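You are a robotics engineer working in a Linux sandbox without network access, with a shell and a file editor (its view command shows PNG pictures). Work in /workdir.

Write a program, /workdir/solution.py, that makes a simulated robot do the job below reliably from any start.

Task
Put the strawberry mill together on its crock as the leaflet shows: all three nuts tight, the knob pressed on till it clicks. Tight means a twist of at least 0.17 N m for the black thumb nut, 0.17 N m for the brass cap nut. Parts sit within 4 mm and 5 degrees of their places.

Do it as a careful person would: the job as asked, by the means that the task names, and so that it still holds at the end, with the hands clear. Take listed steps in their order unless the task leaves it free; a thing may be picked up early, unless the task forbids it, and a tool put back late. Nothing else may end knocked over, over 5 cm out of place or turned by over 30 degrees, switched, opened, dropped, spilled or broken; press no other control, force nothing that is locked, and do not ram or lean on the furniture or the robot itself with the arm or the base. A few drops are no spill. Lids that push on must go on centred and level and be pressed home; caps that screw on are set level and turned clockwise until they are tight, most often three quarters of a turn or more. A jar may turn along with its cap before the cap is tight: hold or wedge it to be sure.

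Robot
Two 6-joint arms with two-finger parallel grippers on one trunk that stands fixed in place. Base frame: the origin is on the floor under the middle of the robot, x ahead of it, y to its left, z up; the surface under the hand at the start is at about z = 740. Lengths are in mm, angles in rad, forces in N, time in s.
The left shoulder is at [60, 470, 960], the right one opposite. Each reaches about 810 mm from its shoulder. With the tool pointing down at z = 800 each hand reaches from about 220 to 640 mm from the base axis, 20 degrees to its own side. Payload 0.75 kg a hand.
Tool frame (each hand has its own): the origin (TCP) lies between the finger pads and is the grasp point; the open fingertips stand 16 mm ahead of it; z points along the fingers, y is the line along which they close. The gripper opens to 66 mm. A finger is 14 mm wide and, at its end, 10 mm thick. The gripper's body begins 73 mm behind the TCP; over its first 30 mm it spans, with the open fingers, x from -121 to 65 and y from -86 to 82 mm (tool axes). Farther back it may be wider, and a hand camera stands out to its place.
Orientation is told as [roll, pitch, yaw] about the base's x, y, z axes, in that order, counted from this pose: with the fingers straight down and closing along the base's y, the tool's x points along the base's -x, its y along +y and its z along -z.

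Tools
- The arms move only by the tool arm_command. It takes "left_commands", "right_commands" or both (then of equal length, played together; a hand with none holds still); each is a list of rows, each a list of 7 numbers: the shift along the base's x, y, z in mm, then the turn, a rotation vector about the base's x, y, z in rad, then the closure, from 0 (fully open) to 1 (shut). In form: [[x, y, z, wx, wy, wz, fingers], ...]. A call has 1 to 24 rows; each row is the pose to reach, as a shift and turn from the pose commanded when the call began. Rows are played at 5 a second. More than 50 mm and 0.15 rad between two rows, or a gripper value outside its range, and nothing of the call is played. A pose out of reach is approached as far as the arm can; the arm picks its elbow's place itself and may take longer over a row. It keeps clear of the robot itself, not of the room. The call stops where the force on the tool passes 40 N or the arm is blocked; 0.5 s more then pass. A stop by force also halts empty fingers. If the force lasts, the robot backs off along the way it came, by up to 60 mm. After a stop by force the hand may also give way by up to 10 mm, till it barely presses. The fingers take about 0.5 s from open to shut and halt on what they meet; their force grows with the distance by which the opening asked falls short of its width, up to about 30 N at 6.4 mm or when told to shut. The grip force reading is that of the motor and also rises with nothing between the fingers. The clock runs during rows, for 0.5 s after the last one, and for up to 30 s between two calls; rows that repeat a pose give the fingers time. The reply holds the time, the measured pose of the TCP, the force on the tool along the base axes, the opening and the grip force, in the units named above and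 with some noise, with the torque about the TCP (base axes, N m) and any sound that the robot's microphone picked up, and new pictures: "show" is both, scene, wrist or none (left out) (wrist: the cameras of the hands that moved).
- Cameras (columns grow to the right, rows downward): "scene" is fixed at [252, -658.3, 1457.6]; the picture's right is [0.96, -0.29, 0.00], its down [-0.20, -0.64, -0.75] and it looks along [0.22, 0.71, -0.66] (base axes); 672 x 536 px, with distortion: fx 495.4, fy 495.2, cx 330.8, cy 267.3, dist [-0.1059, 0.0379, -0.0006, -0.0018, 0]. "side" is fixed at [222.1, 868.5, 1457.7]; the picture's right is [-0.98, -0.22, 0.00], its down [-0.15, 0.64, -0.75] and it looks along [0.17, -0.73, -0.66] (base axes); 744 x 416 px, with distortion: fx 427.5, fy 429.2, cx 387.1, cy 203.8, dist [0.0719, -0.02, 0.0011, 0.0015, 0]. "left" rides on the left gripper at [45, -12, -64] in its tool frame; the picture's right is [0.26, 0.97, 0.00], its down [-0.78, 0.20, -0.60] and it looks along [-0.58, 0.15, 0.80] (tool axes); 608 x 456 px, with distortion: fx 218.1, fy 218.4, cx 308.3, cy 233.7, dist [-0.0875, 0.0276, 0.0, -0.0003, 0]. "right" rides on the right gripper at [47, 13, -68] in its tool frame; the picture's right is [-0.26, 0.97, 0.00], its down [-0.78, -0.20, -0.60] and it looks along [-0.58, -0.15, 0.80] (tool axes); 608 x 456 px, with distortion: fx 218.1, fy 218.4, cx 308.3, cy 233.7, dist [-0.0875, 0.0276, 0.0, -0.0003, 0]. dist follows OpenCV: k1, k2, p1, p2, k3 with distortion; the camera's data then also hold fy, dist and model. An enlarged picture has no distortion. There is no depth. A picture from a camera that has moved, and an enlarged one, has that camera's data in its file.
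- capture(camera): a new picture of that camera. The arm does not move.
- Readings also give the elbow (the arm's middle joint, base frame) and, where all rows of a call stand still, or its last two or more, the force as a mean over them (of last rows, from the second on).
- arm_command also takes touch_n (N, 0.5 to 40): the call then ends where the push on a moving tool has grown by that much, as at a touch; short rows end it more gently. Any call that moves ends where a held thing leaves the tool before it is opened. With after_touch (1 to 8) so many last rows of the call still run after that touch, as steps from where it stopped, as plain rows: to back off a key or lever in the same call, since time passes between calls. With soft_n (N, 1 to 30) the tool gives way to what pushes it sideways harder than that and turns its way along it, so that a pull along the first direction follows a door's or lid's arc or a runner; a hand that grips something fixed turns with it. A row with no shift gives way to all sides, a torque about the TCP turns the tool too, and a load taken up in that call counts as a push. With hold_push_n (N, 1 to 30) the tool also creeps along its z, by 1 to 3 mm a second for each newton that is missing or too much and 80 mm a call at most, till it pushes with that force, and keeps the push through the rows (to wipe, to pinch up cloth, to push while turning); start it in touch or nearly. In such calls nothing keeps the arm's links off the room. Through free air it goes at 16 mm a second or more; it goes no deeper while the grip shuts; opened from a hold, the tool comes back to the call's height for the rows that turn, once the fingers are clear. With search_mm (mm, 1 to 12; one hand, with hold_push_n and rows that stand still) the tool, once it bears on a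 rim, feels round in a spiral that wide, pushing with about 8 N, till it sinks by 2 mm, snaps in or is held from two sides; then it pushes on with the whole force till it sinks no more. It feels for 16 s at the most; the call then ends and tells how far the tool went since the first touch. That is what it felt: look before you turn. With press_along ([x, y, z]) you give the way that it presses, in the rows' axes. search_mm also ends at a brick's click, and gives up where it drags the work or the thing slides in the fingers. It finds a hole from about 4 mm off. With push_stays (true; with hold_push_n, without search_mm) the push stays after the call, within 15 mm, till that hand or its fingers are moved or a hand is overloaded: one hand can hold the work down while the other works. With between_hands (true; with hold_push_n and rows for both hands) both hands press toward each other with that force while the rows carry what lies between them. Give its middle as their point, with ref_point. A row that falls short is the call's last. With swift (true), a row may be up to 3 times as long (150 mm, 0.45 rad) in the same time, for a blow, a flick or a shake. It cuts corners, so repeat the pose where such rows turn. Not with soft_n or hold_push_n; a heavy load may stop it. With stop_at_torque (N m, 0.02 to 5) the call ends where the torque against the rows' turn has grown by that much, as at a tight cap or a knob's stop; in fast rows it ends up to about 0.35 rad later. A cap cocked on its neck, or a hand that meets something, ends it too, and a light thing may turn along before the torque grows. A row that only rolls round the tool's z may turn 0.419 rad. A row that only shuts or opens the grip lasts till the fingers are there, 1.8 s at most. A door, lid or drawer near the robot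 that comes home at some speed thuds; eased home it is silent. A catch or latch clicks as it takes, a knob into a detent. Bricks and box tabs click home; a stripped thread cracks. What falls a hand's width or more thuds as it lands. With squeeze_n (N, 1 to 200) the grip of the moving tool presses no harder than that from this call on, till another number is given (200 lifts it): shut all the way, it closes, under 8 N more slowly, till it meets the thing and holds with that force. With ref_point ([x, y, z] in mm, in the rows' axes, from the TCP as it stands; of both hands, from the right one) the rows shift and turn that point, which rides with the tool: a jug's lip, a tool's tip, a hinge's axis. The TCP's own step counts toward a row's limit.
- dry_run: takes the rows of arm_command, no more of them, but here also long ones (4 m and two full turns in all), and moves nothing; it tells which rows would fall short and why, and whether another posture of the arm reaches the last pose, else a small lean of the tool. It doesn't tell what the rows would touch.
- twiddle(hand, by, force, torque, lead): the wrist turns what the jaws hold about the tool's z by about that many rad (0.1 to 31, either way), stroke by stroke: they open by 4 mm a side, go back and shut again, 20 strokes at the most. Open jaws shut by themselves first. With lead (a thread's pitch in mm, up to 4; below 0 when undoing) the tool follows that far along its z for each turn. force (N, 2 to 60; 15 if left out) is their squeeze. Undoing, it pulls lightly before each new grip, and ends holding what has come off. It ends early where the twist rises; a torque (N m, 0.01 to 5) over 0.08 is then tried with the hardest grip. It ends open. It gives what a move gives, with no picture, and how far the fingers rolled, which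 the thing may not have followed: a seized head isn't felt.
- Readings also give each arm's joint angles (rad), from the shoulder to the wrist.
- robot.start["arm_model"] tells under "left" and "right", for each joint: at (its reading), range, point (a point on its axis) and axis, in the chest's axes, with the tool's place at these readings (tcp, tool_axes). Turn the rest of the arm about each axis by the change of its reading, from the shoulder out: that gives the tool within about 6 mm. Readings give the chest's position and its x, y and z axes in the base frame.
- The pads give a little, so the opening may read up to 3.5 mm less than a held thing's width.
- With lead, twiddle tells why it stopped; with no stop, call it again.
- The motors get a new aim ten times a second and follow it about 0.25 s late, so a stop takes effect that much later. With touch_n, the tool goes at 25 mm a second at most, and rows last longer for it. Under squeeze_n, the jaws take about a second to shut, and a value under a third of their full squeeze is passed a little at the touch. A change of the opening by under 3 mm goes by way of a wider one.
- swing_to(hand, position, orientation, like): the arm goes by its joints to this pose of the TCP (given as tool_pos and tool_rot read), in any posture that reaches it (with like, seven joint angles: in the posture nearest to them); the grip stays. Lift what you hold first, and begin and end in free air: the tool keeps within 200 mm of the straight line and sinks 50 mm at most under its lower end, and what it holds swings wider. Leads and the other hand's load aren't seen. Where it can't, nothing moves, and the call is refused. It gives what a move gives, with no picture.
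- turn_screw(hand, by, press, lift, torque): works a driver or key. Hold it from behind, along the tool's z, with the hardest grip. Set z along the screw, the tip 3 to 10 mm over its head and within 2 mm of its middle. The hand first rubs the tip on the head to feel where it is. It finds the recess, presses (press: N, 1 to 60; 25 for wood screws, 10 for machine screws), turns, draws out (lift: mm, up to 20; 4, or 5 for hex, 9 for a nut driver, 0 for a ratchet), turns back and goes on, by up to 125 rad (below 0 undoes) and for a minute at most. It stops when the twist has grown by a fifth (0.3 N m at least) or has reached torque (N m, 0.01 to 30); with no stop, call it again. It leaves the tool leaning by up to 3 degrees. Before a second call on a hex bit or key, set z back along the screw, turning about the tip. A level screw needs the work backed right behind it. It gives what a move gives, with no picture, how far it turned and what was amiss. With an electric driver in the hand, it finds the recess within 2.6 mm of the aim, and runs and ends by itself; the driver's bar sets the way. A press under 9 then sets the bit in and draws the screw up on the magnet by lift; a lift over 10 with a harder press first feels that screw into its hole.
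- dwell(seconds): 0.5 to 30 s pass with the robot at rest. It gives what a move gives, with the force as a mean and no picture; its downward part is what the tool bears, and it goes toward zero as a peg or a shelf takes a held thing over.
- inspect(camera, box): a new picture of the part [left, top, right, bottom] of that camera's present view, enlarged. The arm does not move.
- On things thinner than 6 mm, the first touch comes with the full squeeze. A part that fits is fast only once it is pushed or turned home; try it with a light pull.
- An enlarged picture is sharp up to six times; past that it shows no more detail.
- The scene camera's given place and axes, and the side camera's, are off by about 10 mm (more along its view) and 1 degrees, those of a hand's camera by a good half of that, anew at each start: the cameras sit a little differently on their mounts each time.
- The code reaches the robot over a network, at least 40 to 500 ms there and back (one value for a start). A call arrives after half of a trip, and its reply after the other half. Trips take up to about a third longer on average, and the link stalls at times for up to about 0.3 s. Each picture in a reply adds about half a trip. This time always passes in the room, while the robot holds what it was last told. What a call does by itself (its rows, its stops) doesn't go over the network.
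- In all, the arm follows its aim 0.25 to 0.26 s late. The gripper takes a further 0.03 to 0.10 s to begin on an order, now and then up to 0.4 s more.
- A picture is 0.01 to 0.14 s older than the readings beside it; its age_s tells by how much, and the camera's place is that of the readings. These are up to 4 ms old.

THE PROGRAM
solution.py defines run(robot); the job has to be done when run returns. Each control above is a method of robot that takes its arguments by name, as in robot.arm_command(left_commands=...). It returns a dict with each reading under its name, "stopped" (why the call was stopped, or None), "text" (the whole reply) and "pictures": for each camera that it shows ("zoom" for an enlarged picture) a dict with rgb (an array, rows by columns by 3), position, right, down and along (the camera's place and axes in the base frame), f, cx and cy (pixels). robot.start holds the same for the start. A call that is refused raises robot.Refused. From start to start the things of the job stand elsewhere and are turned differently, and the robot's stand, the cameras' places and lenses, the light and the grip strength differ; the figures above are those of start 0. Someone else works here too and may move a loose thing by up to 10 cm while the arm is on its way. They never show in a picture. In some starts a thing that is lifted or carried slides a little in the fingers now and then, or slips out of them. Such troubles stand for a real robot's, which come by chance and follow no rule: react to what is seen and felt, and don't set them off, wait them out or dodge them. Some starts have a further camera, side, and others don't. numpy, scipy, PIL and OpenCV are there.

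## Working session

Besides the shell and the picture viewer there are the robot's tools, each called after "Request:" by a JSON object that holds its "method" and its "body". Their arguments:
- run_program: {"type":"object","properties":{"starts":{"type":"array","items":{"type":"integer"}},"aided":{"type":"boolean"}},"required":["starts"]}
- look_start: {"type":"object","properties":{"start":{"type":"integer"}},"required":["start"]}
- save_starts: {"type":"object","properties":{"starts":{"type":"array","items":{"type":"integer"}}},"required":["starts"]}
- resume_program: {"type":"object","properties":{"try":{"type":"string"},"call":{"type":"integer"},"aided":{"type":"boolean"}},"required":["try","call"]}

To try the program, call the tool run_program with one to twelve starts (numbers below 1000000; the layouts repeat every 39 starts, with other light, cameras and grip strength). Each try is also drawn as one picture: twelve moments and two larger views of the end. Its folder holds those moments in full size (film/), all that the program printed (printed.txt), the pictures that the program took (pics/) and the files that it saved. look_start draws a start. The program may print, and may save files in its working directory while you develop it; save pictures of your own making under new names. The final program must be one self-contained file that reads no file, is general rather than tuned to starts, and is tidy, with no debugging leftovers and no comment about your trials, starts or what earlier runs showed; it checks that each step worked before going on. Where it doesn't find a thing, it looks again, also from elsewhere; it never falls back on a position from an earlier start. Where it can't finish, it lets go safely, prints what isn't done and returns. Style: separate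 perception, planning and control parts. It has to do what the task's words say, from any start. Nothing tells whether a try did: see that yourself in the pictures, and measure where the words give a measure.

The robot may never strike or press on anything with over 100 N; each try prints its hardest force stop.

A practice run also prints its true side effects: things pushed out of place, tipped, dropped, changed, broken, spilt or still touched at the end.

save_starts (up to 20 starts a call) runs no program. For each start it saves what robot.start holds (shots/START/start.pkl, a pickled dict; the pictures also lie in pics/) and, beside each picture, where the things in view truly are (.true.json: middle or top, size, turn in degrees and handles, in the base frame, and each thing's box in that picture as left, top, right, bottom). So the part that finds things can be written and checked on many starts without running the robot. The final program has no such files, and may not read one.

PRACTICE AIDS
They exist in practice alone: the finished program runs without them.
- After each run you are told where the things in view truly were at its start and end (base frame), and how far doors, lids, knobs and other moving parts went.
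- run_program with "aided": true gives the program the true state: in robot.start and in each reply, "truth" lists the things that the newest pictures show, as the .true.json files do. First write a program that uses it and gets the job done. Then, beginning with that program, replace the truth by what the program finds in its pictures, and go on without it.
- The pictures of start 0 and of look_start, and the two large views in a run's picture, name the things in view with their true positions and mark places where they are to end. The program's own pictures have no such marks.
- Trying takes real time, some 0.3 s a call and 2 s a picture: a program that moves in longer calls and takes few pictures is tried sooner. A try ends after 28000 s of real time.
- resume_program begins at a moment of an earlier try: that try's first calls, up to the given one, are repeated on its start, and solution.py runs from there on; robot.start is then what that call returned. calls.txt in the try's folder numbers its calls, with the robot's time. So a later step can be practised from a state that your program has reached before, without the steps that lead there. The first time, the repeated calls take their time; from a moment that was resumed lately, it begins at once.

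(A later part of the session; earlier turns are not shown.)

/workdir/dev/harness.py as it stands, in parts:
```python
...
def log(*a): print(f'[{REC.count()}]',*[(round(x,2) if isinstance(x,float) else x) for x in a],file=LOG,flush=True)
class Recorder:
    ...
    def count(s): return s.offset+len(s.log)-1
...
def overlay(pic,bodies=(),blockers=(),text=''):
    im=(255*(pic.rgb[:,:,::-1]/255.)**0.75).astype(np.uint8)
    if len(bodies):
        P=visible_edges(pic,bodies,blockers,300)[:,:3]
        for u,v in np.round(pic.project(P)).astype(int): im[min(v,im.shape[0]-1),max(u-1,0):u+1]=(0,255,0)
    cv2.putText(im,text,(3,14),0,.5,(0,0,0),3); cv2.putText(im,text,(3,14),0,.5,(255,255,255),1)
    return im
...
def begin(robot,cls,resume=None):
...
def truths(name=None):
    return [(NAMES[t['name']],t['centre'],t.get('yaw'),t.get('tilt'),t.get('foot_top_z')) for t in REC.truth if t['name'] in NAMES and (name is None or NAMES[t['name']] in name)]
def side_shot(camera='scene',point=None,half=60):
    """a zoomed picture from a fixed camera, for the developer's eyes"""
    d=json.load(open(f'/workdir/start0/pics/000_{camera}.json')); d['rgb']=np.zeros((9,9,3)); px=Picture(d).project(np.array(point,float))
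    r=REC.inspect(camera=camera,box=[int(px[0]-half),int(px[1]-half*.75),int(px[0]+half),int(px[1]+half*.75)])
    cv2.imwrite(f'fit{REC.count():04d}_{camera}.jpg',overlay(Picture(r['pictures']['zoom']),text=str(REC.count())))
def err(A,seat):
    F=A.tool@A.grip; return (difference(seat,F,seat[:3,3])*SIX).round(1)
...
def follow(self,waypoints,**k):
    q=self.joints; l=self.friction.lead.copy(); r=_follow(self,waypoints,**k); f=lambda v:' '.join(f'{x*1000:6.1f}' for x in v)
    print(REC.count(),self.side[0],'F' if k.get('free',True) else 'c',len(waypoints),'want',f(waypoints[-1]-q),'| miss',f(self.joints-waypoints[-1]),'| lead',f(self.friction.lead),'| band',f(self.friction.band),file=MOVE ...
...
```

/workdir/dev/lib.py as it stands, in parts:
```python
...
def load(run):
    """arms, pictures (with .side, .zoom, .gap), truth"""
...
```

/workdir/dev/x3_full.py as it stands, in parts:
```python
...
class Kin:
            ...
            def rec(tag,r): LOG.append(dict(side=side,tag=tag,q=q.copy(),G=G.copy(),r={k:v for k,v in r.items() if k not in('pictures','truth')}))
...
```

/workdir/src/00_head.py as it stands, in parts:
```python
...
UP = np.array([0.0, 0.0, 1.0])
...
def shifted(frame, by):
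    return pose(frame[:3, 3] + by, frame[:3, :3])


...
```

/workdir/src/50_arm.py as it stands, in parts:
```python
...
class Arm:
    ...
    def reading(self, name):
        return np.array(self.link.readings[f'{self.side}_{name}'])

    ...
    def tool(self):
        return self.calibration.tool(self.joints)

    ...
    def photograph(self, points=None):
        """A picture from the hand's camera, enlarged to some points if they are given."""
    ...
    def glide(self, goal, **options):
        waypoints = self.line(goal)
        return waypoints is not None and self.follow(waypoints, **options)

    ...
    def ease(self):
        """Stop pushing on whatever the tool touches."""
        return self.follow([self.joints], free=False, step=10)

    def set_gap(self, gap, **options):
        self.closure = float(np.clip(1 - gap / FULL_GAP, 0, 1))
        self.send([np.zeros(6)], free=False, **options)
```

```bash
cd /workdir; for f in dev/harness.py dev/help.py dev/e1.py dev/e2.py dev/e7.py dev/build.sh dev/off.py dev/v.sh dev/m.py dev/truth.py; do echo "## $f"; cat $f; done
```

```text
## dev/harness.py


import pickle, traceback, os, sys, time
np.set_printoptions(linewidth=200,suppress=True,precision=2)
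NAMES={'stoneware crock':'crock','mill hopper':'hopper','sieve disc':'sieve','mill paddle':'paddle','red bridge bar':'bar','mill crank':'crank','black thumb nut':'nut','brass cap nut':'cap','red crank knob':'knob','yellow hopper tray':'left tray','yellow crank tray':'right tray','mill leaflet':'leaflet'}
SIX=np.array([1,1,1,57.3,57.3,57.3])
def true_frame(t):
    F=standing(t['centre'][0],t['centre'][1],t['foot_top_z'][0],t['yaw']*DEG)
    if 'tray' in t['name']: return F@standing(0,0,0,np.pi/2)
    if 'leaflet' in t['name']: return F@standing(0,0,0,np.pi/2)@pose([-96,0,0])
    return F@pose([-26.7,0,0]) if t['name']=='mill crank' else F
LOG=open('log.txt','w')
def log(*a): print(f'[{REC.count()}]',*[(round(x,2) if isinstance(x,float) else x) for x in a],file=LOG,flush=True)
class Recorder:
    def __init__(s,robot,offset=0):
        s._r=robot; s.start=robot.start; s.Refused=robot.Refused; s.log=[('start',{},s._strip(robot.start))]; s.offset=offset; s.truth=robot.start.get('truth',[])
    def count(s): return s.offset+len(s.log)-1
    def _strip(s,r):
        r=dict(r); r['pictures']={k:{a:b for a,b in p.items() if a!='rgb'} for k,p in r.get('pictures',{}).items()}
        return r
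    def __getattr__(s,name):
        def f(**k):
            r=getattr(s._r,name)(**k); s.log.append((name,k,s._strip(r)))
            if r.get('truth'): s.truth=r['truth']
            if r.get('stopped'): log('STOPPED',name,r['stopped'])
            for l in r['text'].split('\n'):
                if 'sound' in l or 'heard' in l: log('SOUND',l)
            return r
        return f
    def save(s): pickle.dump(s.log,open('rec.pkl','wb'))
def overlay(pic,bodies=(),blockers=(),text=''):
    im=(255*(pic.rgb[:,:,::-1]/255.)**0.75).astype(np.uint8)
    if len(bodies):
        P=visible_edges(pic,bodies,blockers,300)[:,:3]
        for u,v in np.round(pic.project(P)).astype(int): im[min(v,im.shape[0]-1),max(u-1,0):u+1]=(0,255,0)
    cv2.putText(im,text,(3,14),0,.5,(0,0,0),3); cv2.putText(im,text,(3,14),0,.5,(255,255,255),1)
    return im
def shape_name(shape):
    return next((n for n,s in SHAPES.items() if s is shape),None) or ('finger',next(k for k,s in FINGERS.items() if s is shape))
_locate=locate
def locate(picture,bodies,blockers,doubt,**k):
    t=time.process_time(); fit=_locate(picture,bodies,blockers,doubt,**k); names='+'.join(shape_name(b.shape) for b in bodies)
    d=difference(np.eye(4),fit.move,bodies[0].middle)*SIX
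    log('locate',names,fit.score,fit.count,d.round(1),time.process_time()-t)
    tag=f'fit{REC.count():04d}_{names}'
    while os.path.exists(tag+'.jpg'): tag+='_'
    cv2.imwrite(tag+'.jpg',overlay(picture,[b.moved(fit.move) for b in bodies],blockers,f'{REC.count()} {names} {fit.score:.2f} {fit.count}'),[1,92])
    pickle.dump(dict(pic={k:v for k,v in vars(picture).items() if k not in('_tones','rgb')},png=cv2.imencode('.png',picture.rgb)[1].tobytes(),bodies=[(shape_name(b.shape),b.frame) for b in bodies],blockers=[(shape_name(b.shape),b.frame) for b in blockers],doubt=vars(doubt),move=fit.move,score=fit.score),open(tag+'.pkl','wb'))
    return fit
def snapshot(job,tag):
    plain=lambda o,skip:{k:v for k,v in vars(o).items() if k not in skip}
    pickle.dump(dict(call=REC.count(),start=FIRST,readings={k:v for k,v in job.link.readings.items() if k!='pictures'},
        job=plain(job,('link','left','right','arms','world','planner')),
        world=plain(job.world,('things',)),things={n:b.frame for n,b in job.world.things.items()},
        arms=[(plain(a,('link','chain','calibration','lens','friction')),plain(a.calibration,('chain',))) for a in job.arms],friction=[vars(a.friction) for a in job.arms]),open(f'ck_{tag}.pkl','wb'))
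    log('checkpoint',tag)
def begin(robot,cls,resume=None):
    global REC,FIRST
    if resume is None:
        REC=Recorder(robot); FIRST={k:v for k,v in robot.start.items() if k!='pictures'}; FIRST['pictures']={k:{**p,'rgb':np.zeros_like(p['rgb'][:,:,:1])} for k,p in robot.start['pictures'].items() if k in('left','right')}
        return cls(REC)
    ck=pickle.load(open(f'/workdir/runs/{resume[0]}/ck_{resume[1]}.pkl','rb')); FIRST=ck['start']
    REC=Recorder(robot,ck['call']); now=robot.start; REC.start=FIRST; job=cls(REC)
    job.link.readings.update(ck['readings']); job.link.readings.update(now)
    vars(job).update(ck['job']); vars(job.world).update(ck['world'])
    for n,F in ck['things'].items(): job.world.put(n,F)
    for a,(d,c) in zip(job.arms,ck['arms']): vars(a).update(d); vars(a.calibration).update(c); a.take_readings()
    for a,f in zip(job.arms,ck.get('friction',())): vars(a.friction).update(f)
    return job
def truths(name=None):
    return [(NAMES[t['name']],t['centre'],t.get('yaw'),t.get('tilt'),t.get('foot_top_z')) for t in REC.truth if t['name'] in NAMES and (name is None or NAMES[t['name']] in name)]
def side_shot(camera='scene',point=None,half=60):
    """a zoomed picture from a fixed camera, for the developer's eyes"""
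    d=json.load(open(f'/workdir/start0/pics/000_{camera}.json')); d['rgb']=np.zeros((9,9,3)); px=Picture(d).project(np.array(point,float))
    r=REC.inspect(camera=camera,box=[int(px[0]-half),int(px[1]-half*.75),int(px[0]+half),int(px[1]+half*.75)])
    cv2.imwrite(f'fit{REC.count():04d}_{camera}.jpg',overlay(Picture(r['pictures']['zoom']),text=str(REC.count())))
def err(A,seat):
    F=A.tool@A.grip; return (difference(seat,F,seat[:3,3])*SIX).round(1)
MOVES=open('moves.txt','w'); _follow=Arm.follow
def follow(self,waypoints,**k):
    q=self.joints; l=self.friction.lead.copy(); r=_follow(self,waypoints,**k); f=lambda v:' '.join(f'{x*1000:6.1f}' for x in v)
    print(REC.count(),self.side[0],'F' if k.get('free',True) else 'c',len(waypoints),'want',f(waypoints[-1]-q),'| miss',f(self.joints-waypoints[-1]),'| lead',f(self.friction.lead),'| band',f(self.friction.band),file=MOVES,flush=True); return r
Arm.follow=follow
import json
def run(robot):
    try: main(robot)
    except Exception: print(traceback.format_exc()[-700:]); log(traceback.format_exc())
    finally: REC.save()
## dev/help.py

SEATS={'hopper':('crock',pose((0,0,60))),'sieve':('hopper',pose((0,0,3))),'paddle':('sieve',pose((0,0,3))),'bar':('hopper',pose((0,0,48.6))),
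 'nut':('hopper',pose((86.2,0,54.6))),'second nut':('hopper',pose((-86.2,0,54.6))),'crank':('paddle',standing(0,0,52,0)),'cap':('paddle',pose((0,0,59.6))),'knob':('crank',pose((54.3,0,7.6)))}
def goals_for(job,name):
    base,rel=SEATS[name]; F=job.world.frame(base)@rel
    n=2 if name in('hopper','bar') else 6 if name=='crank' else 24
    return [F@standing(0,0,0,k*2*np.pi/n) for k in range(n)]
def mill_look(job,A,mill,doubt):
    W=job.world; held=[Body(SHAPES[A.held],A.tool@A.grip)] if A.held else []
    fit=job.sight(A,[W.things[n] for n in mill],doubt,held+[W.things[n] for n in job.mill if n not in mill])
    for n in mill: W.put(n,fit.move@W.frame(n))
    return fit.move
def fetch(job,name,rise,upright=False,goals=None):
    W=job.world; goals=goals or goals_for(job,name)
    while True:
        t=time.process_time(); T=job.planner.transfer(name,W.frame(name),goals,rise,upright,2.0)
        direct=T is not None
        if not direct: T=job.planner.relay(name,goals,rise,upright)
        g,pick,place,goal,A=T.grasp,T.pick,T.place,T.goal,T.arm
        log('plan',name,direct,A.side,T.cost,g.lean/DEG,pick.opening,place.opening,time.process_time()-t,goal[:3,3],yaw_of(goal)/DEG)
        try: job.pick(name,g,pick)
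        except Setback as e:
            if 'where it was' not in str(e): raise
            REC.capture(camera='scene'); c=[true_frame(t) for t in REC.truth if NAMES.get(t['name'])==name.split()[-1] and 'size' in t]
            c=[F for F in c if all(norm(F[:3,3]-b.frame[:3,3])>15 for b in W.others(name))]; log('refind',[F[:3,3] for F in c]); W.put(name,c[0]); continue
        if direct: break
        job.set_down(T); log(truths(name.split()[-1]),W.frame(name)[:3,3])
    job.travel(A,shifted(goal,rise*UP)@inverse(A.grip))
    job.check_grip(A,Doubt(4,3,5*DEG,5*DEG))
    goal=mill_look(job,A,job.mill,Doubt(8,5,1*DEG,2*DEG))@goal
    job.goal,job.opening=goal,place.opening
    return A,goal,place
def brief(r): return [l for l in r['text'].split('\n') if not l.startswith(('left_','right_','chest','time'))]
def raw(A,**k):
    r=A.link.call('arm_command',**{f'{A.side}_commands':[[0,0,0,0,0,0,A.closure]]*k.pop('n',3)},**k); A.take_readings(); A.friction.forget()
    log('raw',k,brief(r)); return r
def approach(job,A,goal,h,target):
    A.settle(shifted(goal,(h+4)*UP)@inverse(A.grip),A.grip[:3,3],1); log(err(A,goal))
    job.check_grip(A,Doubt(3,2,2*DEG,2*DEG)); goal=mill_look(job,A,target,Doubt(4,3,1*DEG,2*DEG))@goal
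    A.settle(shifted(goal,h*UP)@inverse(A.grip),A.grip[:3,3],0.5); log(err(A,goal)); job.goal=goal
    return goal
## dev/e1.py


def truth_world(job):
    nuts=0
    for t in json.load(open('/workdir/shots/0/pics/000_scene.true.json'))['things']+[dict(name='mill leaflet',centre=[779,7,873],yaw=-91,foot_top_z=[740,1005],size=1)]:
        if t['name'] in NAMES and 'size' in t:
            n=NAMES[t['name']]
            if n=='nut': n=['nut','second nut'][nuts]; nuts+=1
            job.world.put(n,true_frame(t))
def calibrate(job):
    W=job.world; S=[]; H=dict(crock=740,hopper=744,bar=756); first={n:W.frame(n) for n in H}
    for A in job.arms: job.park(A)
    for A in job.arms:
        sg=1 if A.side=='right' else -1; pics=[]
        for r,az,lean in((420,3,10),(560,8,20),(420,30,10),(580,38,22),(430,55,10)):
            az=sg*az*DEG; job.travel(A,pose(np.r_[(A.shoulder+r*heading(az))[:2],1010],pointing(az,lean*DEG))); pics.append(A.photograph())
        log(find_mount(A.calibration,pics,A.gap),A.calibration.errors[12:18])
        anchor='hopper' if sg<0 else 'bar'; n=0
        for name,dist,lean,sway,roll in((anchor,170,10,0,0),(anchor,150,30,0,0),(anchor,130,15,15,80),(anchor,130,15,-15,-80),(anchor,110,15,0,150),('crock',130,15,0,0),('crock',110,25,0,-sg*70)):
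            G=job.planner.viewpoint(A,W.things[name].middle,dist,lean*DEG,sway*DEG,roll*DEG)
            if G is None: log('no view',name,lean,sway,roll); continue
            job.travel(A,G); log('arrive',(difference(A.tool,G,G[:3,3])*SIX).round(1))
            fit=job.sight(A,[W.things[name]],Doubt(45,20,7*DEG,9*DEG) if n<3 else Doubt(20,10,3*DEG,4*DEG)); n+=1
            s=Sighting(A.calibration,fit.picture,name,fit.move@W.frame(name),fit); S.append(s)
            for k,F in adjust(S,H).items(): W.put(k,F)
        job.park(A)
    log('misfits',[round(s.misfit) for s in S])
    for n in H: log(n,difference(first[n],W.frame(n),first[n][:3,3])*SIX)
def main(robot):
    job=begin(robot,Workshop); truth_world(job); calibrate(job); snapshot(job,'cal')
    W=job.world; A=job.left
    best=min(((job.planner.station(A,'crock',W.frame('crock'),g),g) for g in grasps_of('crock')),key=lambda x:x[0].cost+x[1].cost if x[0] else 1e9)
    st,g=best; log(st.cost,st.opening,g.lean/DEG,st.tool)
    A.set_gap(st.opening); job.travel(A,st.above); log('arrive',(difference(A.tool,st.above,st.above[:3,3])*SIX).round(1))
    fit=job.sight(A,[W.things['crock']],Doubt(10,5,1.5*DEG,3*DEG)); F=fit.move@W.frame('crock'); G=F@g.tool
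    A.glide(G,step=20); log('glide',(difference(A.tool,G,G[:3,3])*SIX).round(1)); log(A.settle(G,within=1)); log('settle',(difference(A.tool,G,G[:3,3])*SIX).round(1))
    A.set_gap(0); log('gap',A.gap,A.reading('finger_force'),A.reading('contact_force')); snapshot(job,'grip')
    side_shot('side',F[:3,3]+[0,0,90],50)
    T0=A.tool
    for dz in(3,6,10,14,18):
        A.send([A.calibration.joints_for(shifted(T0,dz*UP),A.joints)-A.calibration.joints_for(T0,A.joints)-(A.calibration.joints_for(shifted(T0,(dz-3)*UP),A.joints)-A.calibration.joints_for(T0,A.joints))],free=False) if 0 else None
    # tow
    goal=standing(440,150,F[2,3],yaw_of(F)-20*DEG)@inverse(F)@T0
    way=difference(T0,goal,T0[:3,3])
    for k in range(1,7):
        G=move_about(T0[:3,3],way*k/6)@T0
        q=A.calibration.joints_for(G,A.joints); A.send([q-A.joints],free=False,step=10)
        log(k,(difference(A.tool,G,G[:3,3])*SIX).round(1),'lead',A.lead*1000,A.reading('contact_force'),A.gap)
    for k in range(3):
        q=A.calibration.joints_for(G,A.joints); A.send([q-A.joints],free=False,step=10)
        log(k,(difference(A.tool,G,G[:3,3])*SIX).round(1),'lead',A.lead*1000,A.reading('contact_force'),A.gap)
    side_shot('side',[440,150,830],50); log(truths('crock'))
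    A.ease(); log('eased',(difference(A.tool,G,G[:3,3])*SIX).round(1),A.lead*1000)
    A.set_gap(62); log('open',(difference(A.tool,G,G[:3,3])*SIX).round(1),A.lead*1000)
    W.put('crock',G@inverse(T0)@F); A.glide(A.tool@pose([0,0,-50]),step=20)
    fit=job.sight(A,[W.things['crock']],Doubt(20,5,1.5*DEG,12*DEG)); F=fit.move@W.frame('crock'); W.put('crock',standing(*F[:2,3],740,yaw_of(F))); log(F,truths('crock'))
    job.park(A); snapshot(job,'towed')
## dev/e2.py


def main(robot):
    job=begin(robot,Workshop,('009_start0','towed')); W=job.world; A=job.left; rng=np.random.default_rng(1)
    def show(tag,G):
        q0=A.joints; A.photograph(carry(A.tool,[[0,0,40]])); c=carry(A.tool,[0,0,12])
        log(tag,(difference(A.tool,G,c)*SIX).round(2),'qerr',((A.calibration.joints_for(G,A.joints)-A.joints)*1e3).round(1),'quant',((A.joints-q0)*1e3).round(1))
    for k in range(8):
        az=-.7+rng.uniform(-.2,.2); G=pose(np.r_[(A.shoulder+rng.uniform(450,565)*heading(az))[:2],890],pointing(az+rng.uniform(-1,1),0))
        job.travel(A,shifted(G,35*UP)); show('hover',shifted(G,35*UP))
        step=(20,4)[k%2]; A.glide(G,step=step); show(f'down{step}',G)
        A.send([np.zeros(6)]); show('still',G)
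        for j in range(3):
            centre=carry(A.tool,[0,0,12]); error=difference(A.tool,G,centre); weights = np.array([1, 1, 0.2, 10, 10, 100])
            J=A.chain.jacobian(A.joints, centre)[:, 3:] * weights[:, None]; d=np.linalg.lstsq(J, error * weights, rcond=None)[0]
            A.follow([A.joints+np.r_[0,0,0,d]]); show(f' wrist{(d*1e3).round(1)}',G)
        G=shifted(G,-6*UP); q=A.calibration.joints_for(shifted(A.tool,-6*UP),A.joints); A.follow([q],step=2); show('down6',G)
## dev/e7.py
def main(robot):
    job=begin(robot,Workshop,('021_start0','bar')); W=job.world; W.put('bar',goals_for(job,'bar')[0])
    def state(s): log(s,err(A,goal),A.reading('contact_force'),A.reading('ft_torque'),A.gap)
    A,goal,place=fetch(job,'nut',24,True)
    goal=approach(job,A,goal,12,['hopper','bar']); snapshot(job,'nut_above')
    job.lower(A,goal,3); snapshot(job,'nut_down'); job.check_grip(A,Doubt(3,2,2*DEG,2*DEG)); log(truths('nut'))
    side_shot('side',goal[:3,3],36)
    for k in range(4):
        r=A.link.call('twiddle',hand=A.side,by=6.28,force=20,torque=0.25,lead=1.0); A.take_readings(); log(brief(r)); state('twiddled')
        p=A.photograph(goal[:3,3]+np.array([[25,25,25],[-25,-25,-5],[25,-25,0],[-25,25,0]])); cv2.imwrite(f'fit{REC.count():04d}_x.jpg',overlay(p)); log(truths(['nut','crock']))
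## dev/build.sh
#!/bin/bash
# build.sh [dev driver ...]
cd /workdir; cat src/*.py "$@" > solution.py; python -m py_compile solution.py && wc -l solution.py
## dev/off.py
# offline: load a checkpoint without a robot
import os,glob; os.makedirs('/tmp/off',exist_ok=True); os.chdir('/tmp/off')
exec(open('/workdir/dev/lib.py').read()); exec(open('/workdir/dev/harness.py').read()); exec(open('/workdir/dev/help.py').read())
def offline(run,tag,cls=None):
    run=os.path.basename(glob.glob(f'/workdir/runs/{run}*')[0])
    class R: start={}; Refused=RuntimeError
    return begin(R,cls or Workshop,(run,tag))
## dev/v.sh
#!/bin/bash
# v.sh [run] [cols] [scale] [lo] [hi]: log and montage of a run (default: the latest)
cd /workdir; r=${1:-$(ls runs | tail -1)}; d=$(ls -d runs/$r* | head -1); cut -c1-200 $d/log.txt | tail -${N:-90}; python dev/m.py $(basename $d) ${4:-0} ${5:-9999} ${2:-5} ${3:-.66}
## dev/m.py
#!/usr/bin/env python
# m.py run [first call] [last call] [cols] [scale]: montage of the fit overlays
import sys,glob,cv2,numpy as np,re
run=glob.glob('/workdir/runs/'+sys.argv[1]+'*')[0]; a=sys.argv[2:]+[None]*4
lo,hi,cols,sc=int(a[0] or 0),int(a[1] or 9999),int(a[2] or 4),float(a[3] or .75)
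ims=[cv2.resize(cv2.imread(f),None,fx=sc,fy=sc,interpolation=cv2.INTER_AREA) for f in sorted(glob.glob(run+'/fit*.jpg')) if lo<=int(re.search(r'fit(\d+)',f)[1])<=hi]
h=int(456*sc);w=int(608*sc);cols=min(cols,len(ims))
W=np.zeros((h*((len(ims)+cols-1)//cols),w*cols,3),np.uint8)
for k,i in enumerate(ims):
    f=min(1,h/i.shape[0],w/i.shape[1]); i=cv2.resize(i,(int(i.shape[1]*f),int(i.shape[0]*f)),interpolation=cv2.INTER_AREA)
    W[(k//cols)*h:(k//cols)*h+i.shape[0],(k%cols)*w:(k%cols)*w+i.shape[1]]=i
cv2.imwrite('/workdir/view/a.png',W); print(len(ims),W.shape)
## dev/truth.py
import json,glob,pickle
import numpy as np
def things(s):
    T={}
    for f in sorted(glob.glob(f'/workdir/shots/{s}/pics/*.true.json')):
        for t in json.load(open(f))['things']:
            if 'size' in t: T[(t['name'],tuple(t['centre']))]=t
    return list(T.values())
```

```bash
cd /workdir; cat dev/lib.py; N=60 dev/v.sh 022 4 .6 300 9999; ls runs/022_start0 | head -60; tail -30 runs/022_start0/calls.txt | cut -c1-250
```

```text
import glob,pickle,json,sys,time
exec(''.join(open(f).read() for f in sorted(glob.glob('/workdir/src/*.py'))))
np.set_printoptions(linewidth=200,suppress=True,precision=2)
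def tile(ims,cols,out='/workdir/view/a.png'):
    h=max(i.shape[0] for i in ims);w=max(i.shape[1] for i in ims)
    W=np.zeros((h*((len(ims)+cols-1)//cols),w*cols,3),np.uint8)
    for k,i in enumerate(ims): W[(k//cols)*h:(k//cols)*h+i.shape[0],(k%cols)*w:(k%cols)*w+i.shape[1]]=i
    cv2.imwrite(out,W)
def draw(pic,bodies=(),blockers=(),sc=1,col=(0,255,0),im=None,text=None):
    if im is None:
        im=(255*(pic.rgb[:,:,::-1]/255.)**0.75).astype(np.uint8)
        if sc!=1: im=cv2.resize(im,None,fx=sc,fy=sc,interpolation=cv2.INTER_CUBIC if sc>1 else cv2.INTER_AREA)
    if len(bodies):
        P=visible_edges(pic,bodies,blockers,500)[:,:3]
        for u,v in np.round((pic.project(P)+0.5)*sc-0.5).astype(int): im[min(v,im.shape[0]-1),max(u-1,0):u+1]=col
    if text: cv2.putText(im,text,(3,14),0,.5,(0,0,0),3); cv2.putText(im,text,(3,14),0,.5,(255,255,255),1)
    return im
def unpack(r):
    r=dict(r); r['pictures']={k:{**{a:b for a,b in p.items() if a!='png'},'rgb':cv2.imdecode(np.frombuffer(p['png'],np.uint8),1)} for k,p in r['pictures'].items()}
    return r
NAMES={'stoneware crock':'crock','mill hopper':'hopper','sieve disc':'sieve','mill paddle':'paddle','red bridge bar':'bar','mill crank':'crank','black thumb nut':'nut','brass cap nut':'cap','red crank knob':'knob','yellow hopper tray':'tray','yellow crank tray':'tray','mill leaflet':'leaflet'}
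def true_frame(t):
    F=standing(t['centre'][0],t['centre'][1],t['foot_top_z'][0],t['yaw']*DEG)
    return F@pose([-26.7,0,0]) if t['name']=='mill crank' else F
def load(run):
    """arms, pictures (with .side, .zoom, .gap), truth"""
    log=pickle.load(open(f'/workdir/runs/{run}/rec.pkl','rb'))
    class R: start=unpack(log[0][2])
    link=Link(R); arms={s:Arm(link,s) for s in('left','right')}; pics=[]; T={}
    for n,(name,k,r) in enumerate(log):
        for t in r.get('truth',[]):
            if t['name'] in NAMES: T[(t['name'],tuple(t['centre']))]=t
        if name in('capture','inspect') and k['camera'] in arms:
            rr=unpack(r); setattr(R,name,staticmethod(lambda rr=rr,**_:rr)); p=arms[k['camera']].photograph(np.zeros((2,3)) if name=='inspect' else None)
            p.side=k['camera']; p.zoom=name=='inspect'; p.gap=arms[p.side].gap; p.call=n; pics.append(p)
        else: link.readings.update(r)
    return arms,pics,[(NAMES[t['name']],true_frame(t),t) for t in T.values()]
def shape_named(n): return FINGERS[n[1]] if isinstance(n,tuple) else SHAPES[n]
def loadfit(f):
    d=pickle.load(open(f,'rb')); p=Picture.__new__(Picture); vars(p).update(d['pic']); p._tones={}
    p.rgb=cv2.imdecode(np.frombuffer(d['png'],np.uint8),1); d['p']=p; d['file']=f
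    d['B']=[Body(shape_named(n),F) for n,F in d['bodies']]; d['K']=[Body(shape_named(n),F) for n,F in d['blockers']]; d['D']=Doubt(**d['doubt'])
    return d
def ortho(pic,F,xs,ys,z,sc=8):
    g=np.stack(np.meshgrid(np.arange(xs[0],xs[1],1/sc),np.arange(ys[1],ys[0],-1/sc),[z]),-1)[:,:,0]
    im=pic.sample(pic.rgb,pic.project(carry(F,g)))[:,:,::-1].astype(float); lo,hi=np.percentile(im,(2,99.5)); im=np.clip((im-lo)/(hi-lo)*255,0,255).astype(np.uint8).copy()
    for x in range(int(np.ceil(xs[0]/10))*10,int(xs[1]),10):
        for y in range(int(np.ceil(ys[0]/10))*10,int(ys[1]),10): cv2.circle(im,(int((x-xs[0])*sc),int((ys[1]-y)*sc)),1,(0,0,255),-1)
        cv2.putText(im,str(x),(int((x-xs[0])*sc)-8,10),0,.35,(255,0,0))
    for y in range(int(np.ceil(ys[0]/10))*10,int(ys[1]),10): cv2.putText(im,str(y),(0,int((ys[1]-y)*sc)+3),0,.35,(255,0,0))
    return im
from scipy.optimize import least_squares
_g=open('/workdir/dev/geo.py').read(); exec(_g[_g.index('def fitparams'):_g.index('def tru(')])
[260] plan nut False right 0.08 0.0 47 47 2.18 [290.   0. 740.] -30.0
[264] locate nut 0.0 296 [11.1 -7.4  2.6  0.   0.  -0. ] 0.18
[265] refind [array([ 432., -113.,  740.])]
[265] plan nut False right 0.07 0.0 47 47 1.43 [290.   0. 740.] -60.0
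[268] locate nut 0.76 272 [-3.5 -1.4 -0.5 -0.3 -0.1 -0. ] 0.18
[270] at 14 [ 0.7  0.5 -1.1  0.5 -0.1 -0.1]
[271] locate nut 0.77 273 [-0.3 -0.2 -0.2 -0.2  0.2 -0. ] 0.14
[273] at 0 [-0.3  0.5  0.4  0.2 -0.3  0. ]
[274] shut 22.6 25 [-0.1 -0.2  0.1  0.   0.   0. ]
[276] locate nut 0.67 278 [ 0.8 -0.   0.1 -0.2 -2.1  0. ] 0.15
[276] grip 22.6 [-1.26 -0.43 18.85] [ -0.14  -2.87 119.85]
[279] locate nut 0.69 274 [-0.6 -1.5 -1.1 -0.4  0.8  0. ] 0.2
[279] grip 22.6 [-0.96 -0.33 18.77] [  0.15  -2.12 119.87]
[281] down False [-0.3  0.3 -0.9  0.1  0.2 -0.1] [ 0.3 -1.   4.4]
[282] down False [-0.1  0.6 -0.9  0.  -0.   0.1] [ -5.6 -11.7  10.6]
[283] down True [ 0.1  0.7 -1.  -0.1 -0.2  0.2] [-2.7 -4.3  9.5]
[286] [('nut', [293.0, 0.0, 747.0], -55.0, 0, [740.0, 754.0]), ('nut', [404.0, -167.0, 751.0], 153.0, 0, [744.0, 758.0])] [290.09   0.7  739.01]
[286] plan nut True left 0.07 0.0 47 47 0.32 [364.39 201.1  853.77] -49.17
[291] locate nut 0.68 296 [ 0.6 -5.6 -0.7  0.2  0.1  0. ] 0.13
[292] at 14 [ 0.8  0.1  0.2  0.2 -0.1  0. ]
[293] locate nut 0.65 288 [-0.   0.2  0.2  0.1 -0.1 -0. ] 0.07
[296] at 0 [ 0.4 -0.6  0.6 -0.2 -0.2 -0.1]
[297] shut 23.6 25 [-0.8 -0.5  0.1 -0.1  0.3  0.1]
[299] locate nut 0.61 289 [-0.4 -0.5  0.7  0.2  0.1  0. ] 0.17
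[299] grip 23.6 [-0.99  0.47 18.16] [-0.36 -0.17  0.22]
[302] locate nut 0.55 288 [ 0.   0.2 -0.3 -0.1  0.2  0. ] 0.19
[302] grip 23.6 [-0.97  0.45 18.26] [-0.16 -0.08  0.19]
[303] locate crock+hopper+sieve+paddle+bar 0.4 184 [-0.1 -0.5  0.4 -0.   0.3 -0.1] 0.42
[305] [ 0.2 -0.7 14.8 -0.1  0.3  0. ]
[306] locate nut 0.55 289 [-0.3  0.2 -0.  -0.2 -0.1  0. ] 0.15
[306] grip 23.6 [-1.07  0.45 18.28] [-0.17 -0.3   0.2 ]
[307] locate hopper+bar 0.59 229 [-1.   1.2  1.3  0.4  0.2  0.2] 0.4
[314] [ 0.1 -0.4 13.2 -0.6  0.2  0. ]
[314] checkpoint nut_above
[315] down False [ 0.2  1.5  8.3  0.3 -0.  -0. ] [ 1.5 -0.2  3.2]
[316] down False [-0.3  1.1  5.   0.2 -0.2 -0.1] [ 1.1 -0.7  8. ]
[317] down False [ 0.1  0.8  4.8 -0.2 -0.2 -0.2] [ 0.   0.  13.1]
[318] down True [ 0.3  0.4  4.8 -0.2 -0.2 -0.2] [-4.9  5.2  5.1]
[318] checkpoint nut_down
[319] locate nut 0.62 289 [-0.1  0.3  0.3  0.2  0.1 -0. ] 0.07
[319] grip 23.6 [-0.88  0.43 18.09] [-0.26 -0.09  0.21]
[319] [('nut', [366.0, 206.0, 870.0], -44.0, 0, [863.0, 877.0]), ('nut', [404.0, -167.0, 751.0], 153.0, 0, [744.0, 758.0])]
[321] ['fingers rolled: 4.835', 'strokes: 7']
[321] twiddled [   1.6   -3.2    3.8   -0.7    1.1 -114.3] [-0.2  0.9  0.6] [ 0.02 -0.04  0.1 ] 57.4
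[322] [('crock', [439.0, 156.0, 795.0], 147.0, 0, [740.0, 851.0]), ('nut', [366.0, 202.0, 867.0], 30.0, 0, [860.0, 874.0]), ('nut', [404.0, -167.0, 751.0], 153.0, 0, [744.0, 758.0])]
[323] STOPPED twiddle the arm has no room for the strokes
[323] ['fingers rolled: 0.576', 'strokes: 4', 'stopped: the arm has no room for the strokes']
[323] twiddled [  -0.5   -1.2    4.1   -1.5    3.1 -169.7] [ 3.4 -1.1  2.7] [-0.01  0.25  0.11] 23.7
[324] [('crock', [438.0, 156.0, 795.0], 147.0, 0, [740.0, 851.0]), ('nut', [369.0, 202.0, 867.0], -2.0, 0, [860.0, 874.0]), ('nut', [404.0, -167.0, 751.0], 153.0, 0, [744.0, 758.0])]
[325] STOPPED twiddle the arm has no room for the strokes
[325] ['fingers rolled: 3.77', 'strokes: 5', 'stopped: the arm has no room for the strokes']
[325] twiddled [   1.    -0.7    5.2   -0.8    3.8 -170.8] [ 2.6 -0.2  1.8] [-0.16  0.22 -0.1 ] 22.8
[326] [('crock', [438.0, 157.0, 795.0], 146.0, 0, [740.0, 851.0]), ('nut', [366.0, 206.0, 867.0], 161.0, 0, [860.0, 874.0]), ('nut', [404.0, -167.0, 751.0], 153.0, 0, [744.0, 758.0])]
[327] STOPPED twiddle the grip shut on nothing
[327] ['fingers rolled: 0.017', 'strokes: 1', 'stopped: the grip shut on nothing']
[327] twiddled [ 3.5 -6.3 -7.6  1.8 -0.7 13.5] [ 0.6 -1.7  4.9] [0.05 0.06 0.11] 32.8
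[328] [('crock', [438.0, 157.0, 795.0], 145.0, 0, [740.0, 851.0]), ('nut', [366.0, 206.0, 867.0], 160.0, 0, [860.0, 874.0]), ('nut', [404.0, -167.0, 751.0], 153.0, 0, [744.0, 758.0])]
10 (819, 1456, 3)
calls.txt
ck_nut_above.pkl
ck_nut_down.pkl
film
film.png
fit0264_nut.jpg
fit0264_nut.pkl
fit0268_nut.jpg
fit0268_nut.pkl
fit0271_nut.jpg
fit0271_nut.pkl
fit0276_nut.jpg
fit0276_nut.pkl
fit0279_nut.jpg
fit0279_nut.pkl
fit0291_nut.jpg
fit0291_nut.pkl
fit0293_nut.jpg
fit0293_nut.pkl
fit0299_nut.jpg
fit0299_nut.pkl
fit0302_nut.jpg
fit0302_nut.pkl
fit0303_crock+hopper+sieve+paddle+bar.jpg
fit0303_crock+hopper+sieve+paddle+bar.pkl
fit0306_nut.jpg
fit0306_nut.pkl
fit0307_hopper+bar.jpg
fit0307_hopper+bar.pkl
fit0319_nut.jpg
fit0319_nut.pkl
fit0320_side.jpg
fit0322_x.jpg
fit0324_x.jpg
fit0326_x.jpg
fit0328_x.jpg
log.txt
moves.txt
pics
printed.txt
rec.pkl
solution.py
299 507.4 s inspect
300 511.0 s arm_command
301 512.9 s arm_command
302 513.3 s inspect
303 514.1 s inspect
304 516.0 s arm_command
305 517.3 s arm_command
306 517.7 s inspect
307 518.5 s inspect
308 520.4 s arm_command
309 521.5 s arm_command
310 522.6 s arm_command
311 523.7 s arm_command
312 524.8 s arm_command
313 525.9 s arm_command
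314 526.9 s arm_command
315 528.4 s arm_command
316 529.7 s arm_command
317 531.0 s arm_command
318 532.3 s arm_command
319 532.7 s inspect
320 533.4 s inspect
321 593.9 s twiddle
322 594.2 s inspect
323 619.6 s twiddle
324 620.0 s inspect
325 669.2 s twiddle
326 669.6 s inspect
327 734.8 s twiddle
328 735.2 s inspect
```

View /workdir/start0/pics/000_scene.png

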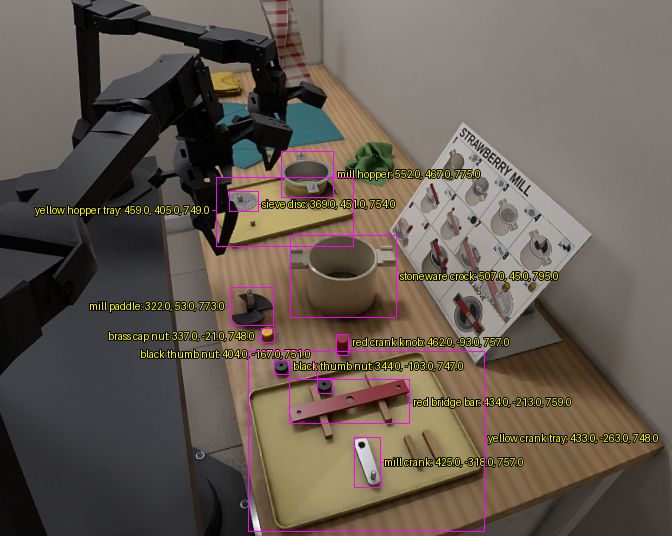

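```bash
cd /workdir; python dev/m.py 022 318 330 3 .8; python - <<'E'
import pickle
L=pickle.load(open('runs/022_start0/rec.pkl','rb'))
for n,k,r in L:
    if n=='twiddle': print(k); print(r['text'][:900]); print()
E
```

```text
6 (728, 1458, 3)
{'hand': 'left', 'by': 6.28, 'force': 20, 'torque': 0.25, 'lead': 1.0}
time: 593.9
left_tool_pos: [367.4, 197.6, 878.3]
left_tool_rot: [0.016, 0.002, -2.819]
left_contact_force: [-0.2, 0.9, 0.6]
left_mean force: [-0.7, 1.12, 0.21]
left_ft_torque: [0.02, -0.04, 0.1]
left_finger_gap: 57.4
left_finger_force: 0.0
left_joint angles: [0.723, 0.309, 0.0, 1.785, 0.005, 1.033, -2.098]
left_elbow: [172.2, 373.1, 1229.9]
right_tool_pos: [322.6, -489.9, 1018.9]
right_tool_rot: [0.084, -0.153, -0.197]
right_contact_force: [0.0, 0.3, -0.4]
right_mean force: [0.4, 0.09, -0.28]
right_ft_torque: [0.06, -0.03, -0.01]
right_finger_gap: 47.6
right_finger_force: 0.1
right_joint angles: [-0.133, -0.412, 0.0, 2.128, 0.077, 1.269, 0.04]
right_elbow: [-4.5, -461.3, 1257.4]
chest position: [-0.1, -0.1, 960.0]
chest axes: [[1.0, 0.0, 0.0], [0.0, 1.0, 0.0], [0.0, 0.0, 1.0]]
fingers rolled: 4.835
strokes: 7

{'hand': 'left', 'by': 6.28, 'force': 20, 'torque': 0.25, 'lead': 1.0}
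time: 619.6
left_tool_pos: [365.4, 198.4, 878.5]
left_tool_rot: [-0.005, 0.004, 2.497]
left_contact_force: [3.4, -1.1, 2.7]
left_ft_torque: [-0.01, 0.25, 0.11]
left_finger_gap: 23.7
left_finger_force: 17.3
left_joint angles: [0.73, 0.309, 0.0, 1.784, -0.007, 1.045, -3.054]
left_elbow: [173.2, 367.9, 1226.2]
right_tool_pos: [322.6, -489.9, 1019.0]
right_tool_rot: [0.084, -0.153, -0.197]
right_contact_force: [-0.1, -0.8, 0.0]
right_ft_torque: [0.01, -0.01, -0.01]
right_finger_gap: 47.6
right_finger_force: 0.1
right_joint angles: [-0.133, -0.412, 0.0, 2.128, 0.077, 1.269, 0.04]
right_elbow: [-4.5, -461.3, 1257.4]
chest position: [-0.1, -0.1, 960.0]
chest axes: [[1.0, 0.0, 0.0001], [0.0, 1.0, 0.0], [-0.0001, 0.0, 1.0]]
fingers rolled: 0.576
strokes: 4
stopped: the arm has no room for the strokes

{'hand': 'left', 'by': 6.28, 'force': 20, 'torque': 0.25, 'lead': 1.0}
time: 669.2
left_tool_pos: [366.7, 198.7, 879.6]
left_tool_rot: [-0.016, 0.005, 2.477]
left_contact_force: [2.6, -0.2, 1.8]
left_ft_torque: [-0.16, 0.22, -0.1]
left_finger_gap: 22.8
left_finger_force: 17.7
left_joint angles: [0.733, 0.307, 0.0, 1.78, -0.019, 1.049, -3.065]
left_elbow: [173.2, 367.9, 1226.2]
right_tool_pos: [322.6, -490.0, 1019.1]
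right_tool_rot: [0.084, -0.154, -0.195]
right_contact_force: [1.2, -0.5, 0.2]
right_ft_torque: [-0.02, -0.01, -0.04]
right_finger_gap: 47.6
right_finger_force: 0.1
right_joint angles: [-0.133, -0.412, 0.0, 2.128, 0.077, 1.269, 0.04]
right_elbow: [-4.5, -461.3, 1257.4]
chest position: [-0.1, -0.1, 960.0]
chest axes: [[1.0, 0.0, 0.0], [0.0, 1.0, 0.0], [0.0, 0.0, 1.0]]
fingers rolled: 3.77
strokes: 5
stopped: the arm has no room for the strokes

{'hand': 'left', 'by': 6.28, 'force': 20, 'torque': 0.25, 'lead': 1.0}
time: 734.8
left_tool_pos: [367.4, 193.6, 866.8]
left_tool_rot: [0.009, -0.007, -0.588]
left_contact_force: [0.6, -1.7, 4.9]
left_mean force: [-0.28, -1.43, 4.83]
left_ft_torque: [0.05, 0.06, 0.11]
left_finger_gap: 32.8
left_finger_force: 17.5
left_joint angles: [0.737, 0.34, 0.0, 1.78, -0.01, 1.018, 0.154]
left_elbow: [173.4, 364.8, 1222.3]
right_tool_pos: [322.6, -490.0, 1019.1]
right_tool_rot: [0.084, -0.155, -0.195]
right_contact_force: [-0.2, 0.2, 0.9]
right_mean force: [0.11, 0.07, -0.15]
right_ft_torque: [0.02, -0.01, -0.03]
right_finger_gap: 47.6
right_finger_force: 0.1
right_joint angles: [-0.133, -0.412, 0.0, 2.128, 0.077, 1.269, 0.04]
right_elbow: [-4.5, -461.3, 1257.4]
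chest position: [-0.2, -0.1, 960.0]
chest axes: [[1.0, 0.0, 0.0001], [0.0, 1.0, 0.0], [-0.0001, 0.0, 1.0]]
fingers rolled: 0.017
strokes: 1
stopped: the grip shut on nothing
```

View /workdir/view/a.png

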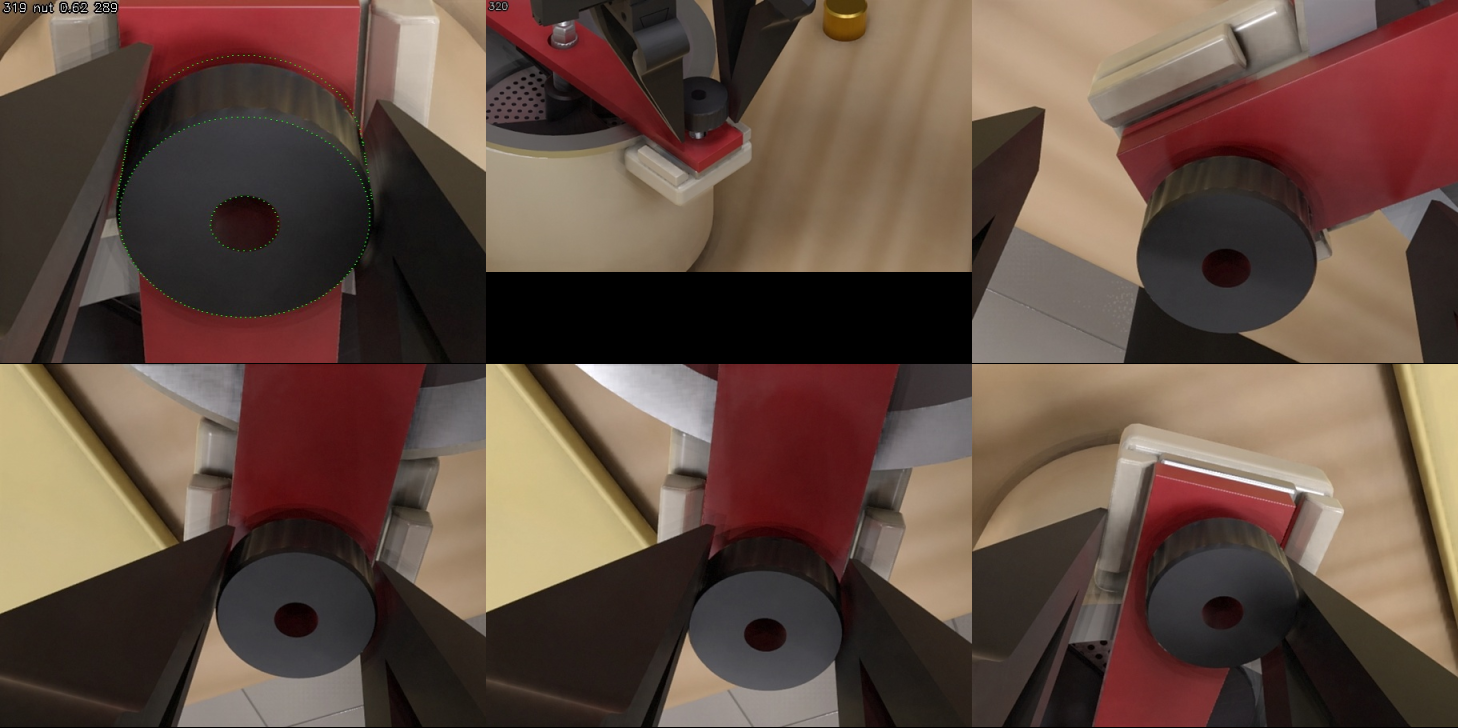

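```bash
cd /workdir; cat > dev/e8.py <<'E'
def main(robot):
    job=begin(robot,Workshop,('022_start0','nut_down')); W=job.world; A=job.left; goal=job.goal
    def state(s): log(s,err(A,goal),'F',A.reading('contact_force'),'T',A.reading('ft_torque'),A.gap,'roll',A.joints[5],'lead',(A.friction.lead*1000).round(0))
    def look():
        p=A.photograph(goal[:3,3]+np.array([[25,25,25],[-25,-25,-5],[25,-25,0],[-25,25,0]])); cv2.imwrite(f'fit{REC.count():04d}_x.jpg',overlay(p)); log(truths(['nut','crock','bar','hopper']))
    state('start'); c=A.tool
    for dx,dy in((1.5,0),(0,1.5),(-1.5,0),(0,-1.5),(0,0)):
        G=shifted(c,(dx,dy,0)); G[2,3]=A.tool[2,3]-1
        A.glide(G,step=8,free=False,force=-4*UP); state(f'wiggle {dx} {dy}')
    look()
    def roll(by,press=3):
        A.follow([A.joints+[0,0,0,0,0,by]],force=-press*UP,free=False,step=40)
    while A.joints[5]>-2.5: roll(-0.4); state('roll')
    look(); side_shot('side',goal[:3,3],30)
    for k in range(7):
        A.ease(); A.set_gap(36); state('open')
        A.follow([A.joints+[0,0,0,0,0,2.85-A.joints[5]]],free=False); state('back')
        A.set_gap(0); state('shut'); tight=False
        for j in range(8):
            roll(-0.7); state('roll')
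            if A.friction.lead[5]<-0.04: tight=True; break
        look()
        if tight: break
    side_shot('side',goal[:3,3],30)
E
dev/build.sh dev/harness.py dev/help.py dev/e8.py
```

```text
1760 solution.py
```

Request:
{"method": "resume_program", "body": {"try": "022_start0", "call": 318, "aided": true}}

```text
start 0: the program ran to its end; ended at 817 s after 111 calls; force stops 0; side effects: none; picture: runs/023_start0/film.png
truly, at the start (base frame, mm): stoneware crock middle [507.0, 45.0, 795.0], turned 165.0 degrees; mill hopper middle [552.0, 467.0, 775.0], turned -95.0 degrees; sieve disc middle [369.0, 451.0, 754.0], turned 96.0 degrees; mill paddle middle [322.0, 53.0, 773.0], turned -3.0 degrees; red bridge bar middle [434.0, -213.0, 759.0], turned -1.0 degrees; mill crank middle [425.0, -318.0, 757.0], turned -93.0 degrees; black thumb nut middle [344.0, -103.0, 747.0], turned -62.0 degrees; black thumb nut middle [404.0, -167.0, 751.0], turned 153.0 degrees; brass cap nut middle [337.0, -21.0, 748.0], turned 6.0 degrees; red crank knob middle [462.0, -93.0, 757.0], turned -96.0 degrees; yellow hopper tray middle [459.0, 405.0, 749.0], turned -84.0 degrees; yellow crank tray middle [433.0, -263.0, 748.0], turned -91.0 degrees
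truly, at the end (base frame, mm): stoneware crock middle [494.0, 97.0, 795.0], turned 107.0 degrees; mill hopper middle [494.0, 98.0, 831.0], turned 108.0 degrees; sieve disc middle [494.0, 98.0, 813.0], turned 31.0 degrees; mill paddle middle [494.0, 98.0, 839.0], turned -19.0 degrees; red bridge bar middle [493.0, 97.0, 852.0], turned 108.0 degrees; mill crank middle [425.0, -318.0, 757.0], turned -93.0 degrees; black thumb nut middle [357.0, 184.0, 752.0], turned 145.0 degrees; black thumb nut middle [404.0, -167.0, 751.0], turned 153.0 degrees; brass cap nut middle [337.0, -21.0, 748.0], turned 6.0 degrees; red crank knob middle [462.0, -93.0, 757.0], turned -96.0 degrees; yellow hopper tray middle [485.0, 393.0, 749.0], turned -79.0 degrees; green napkin middle [764.0, 541.0, 755.0]; mill leaflet middle [779.0, 7.0, 873.0], turned -91.0 degrees; yellow crank tray middle [433.0, -263.0, 748.0], turned -91.0 degrees
```

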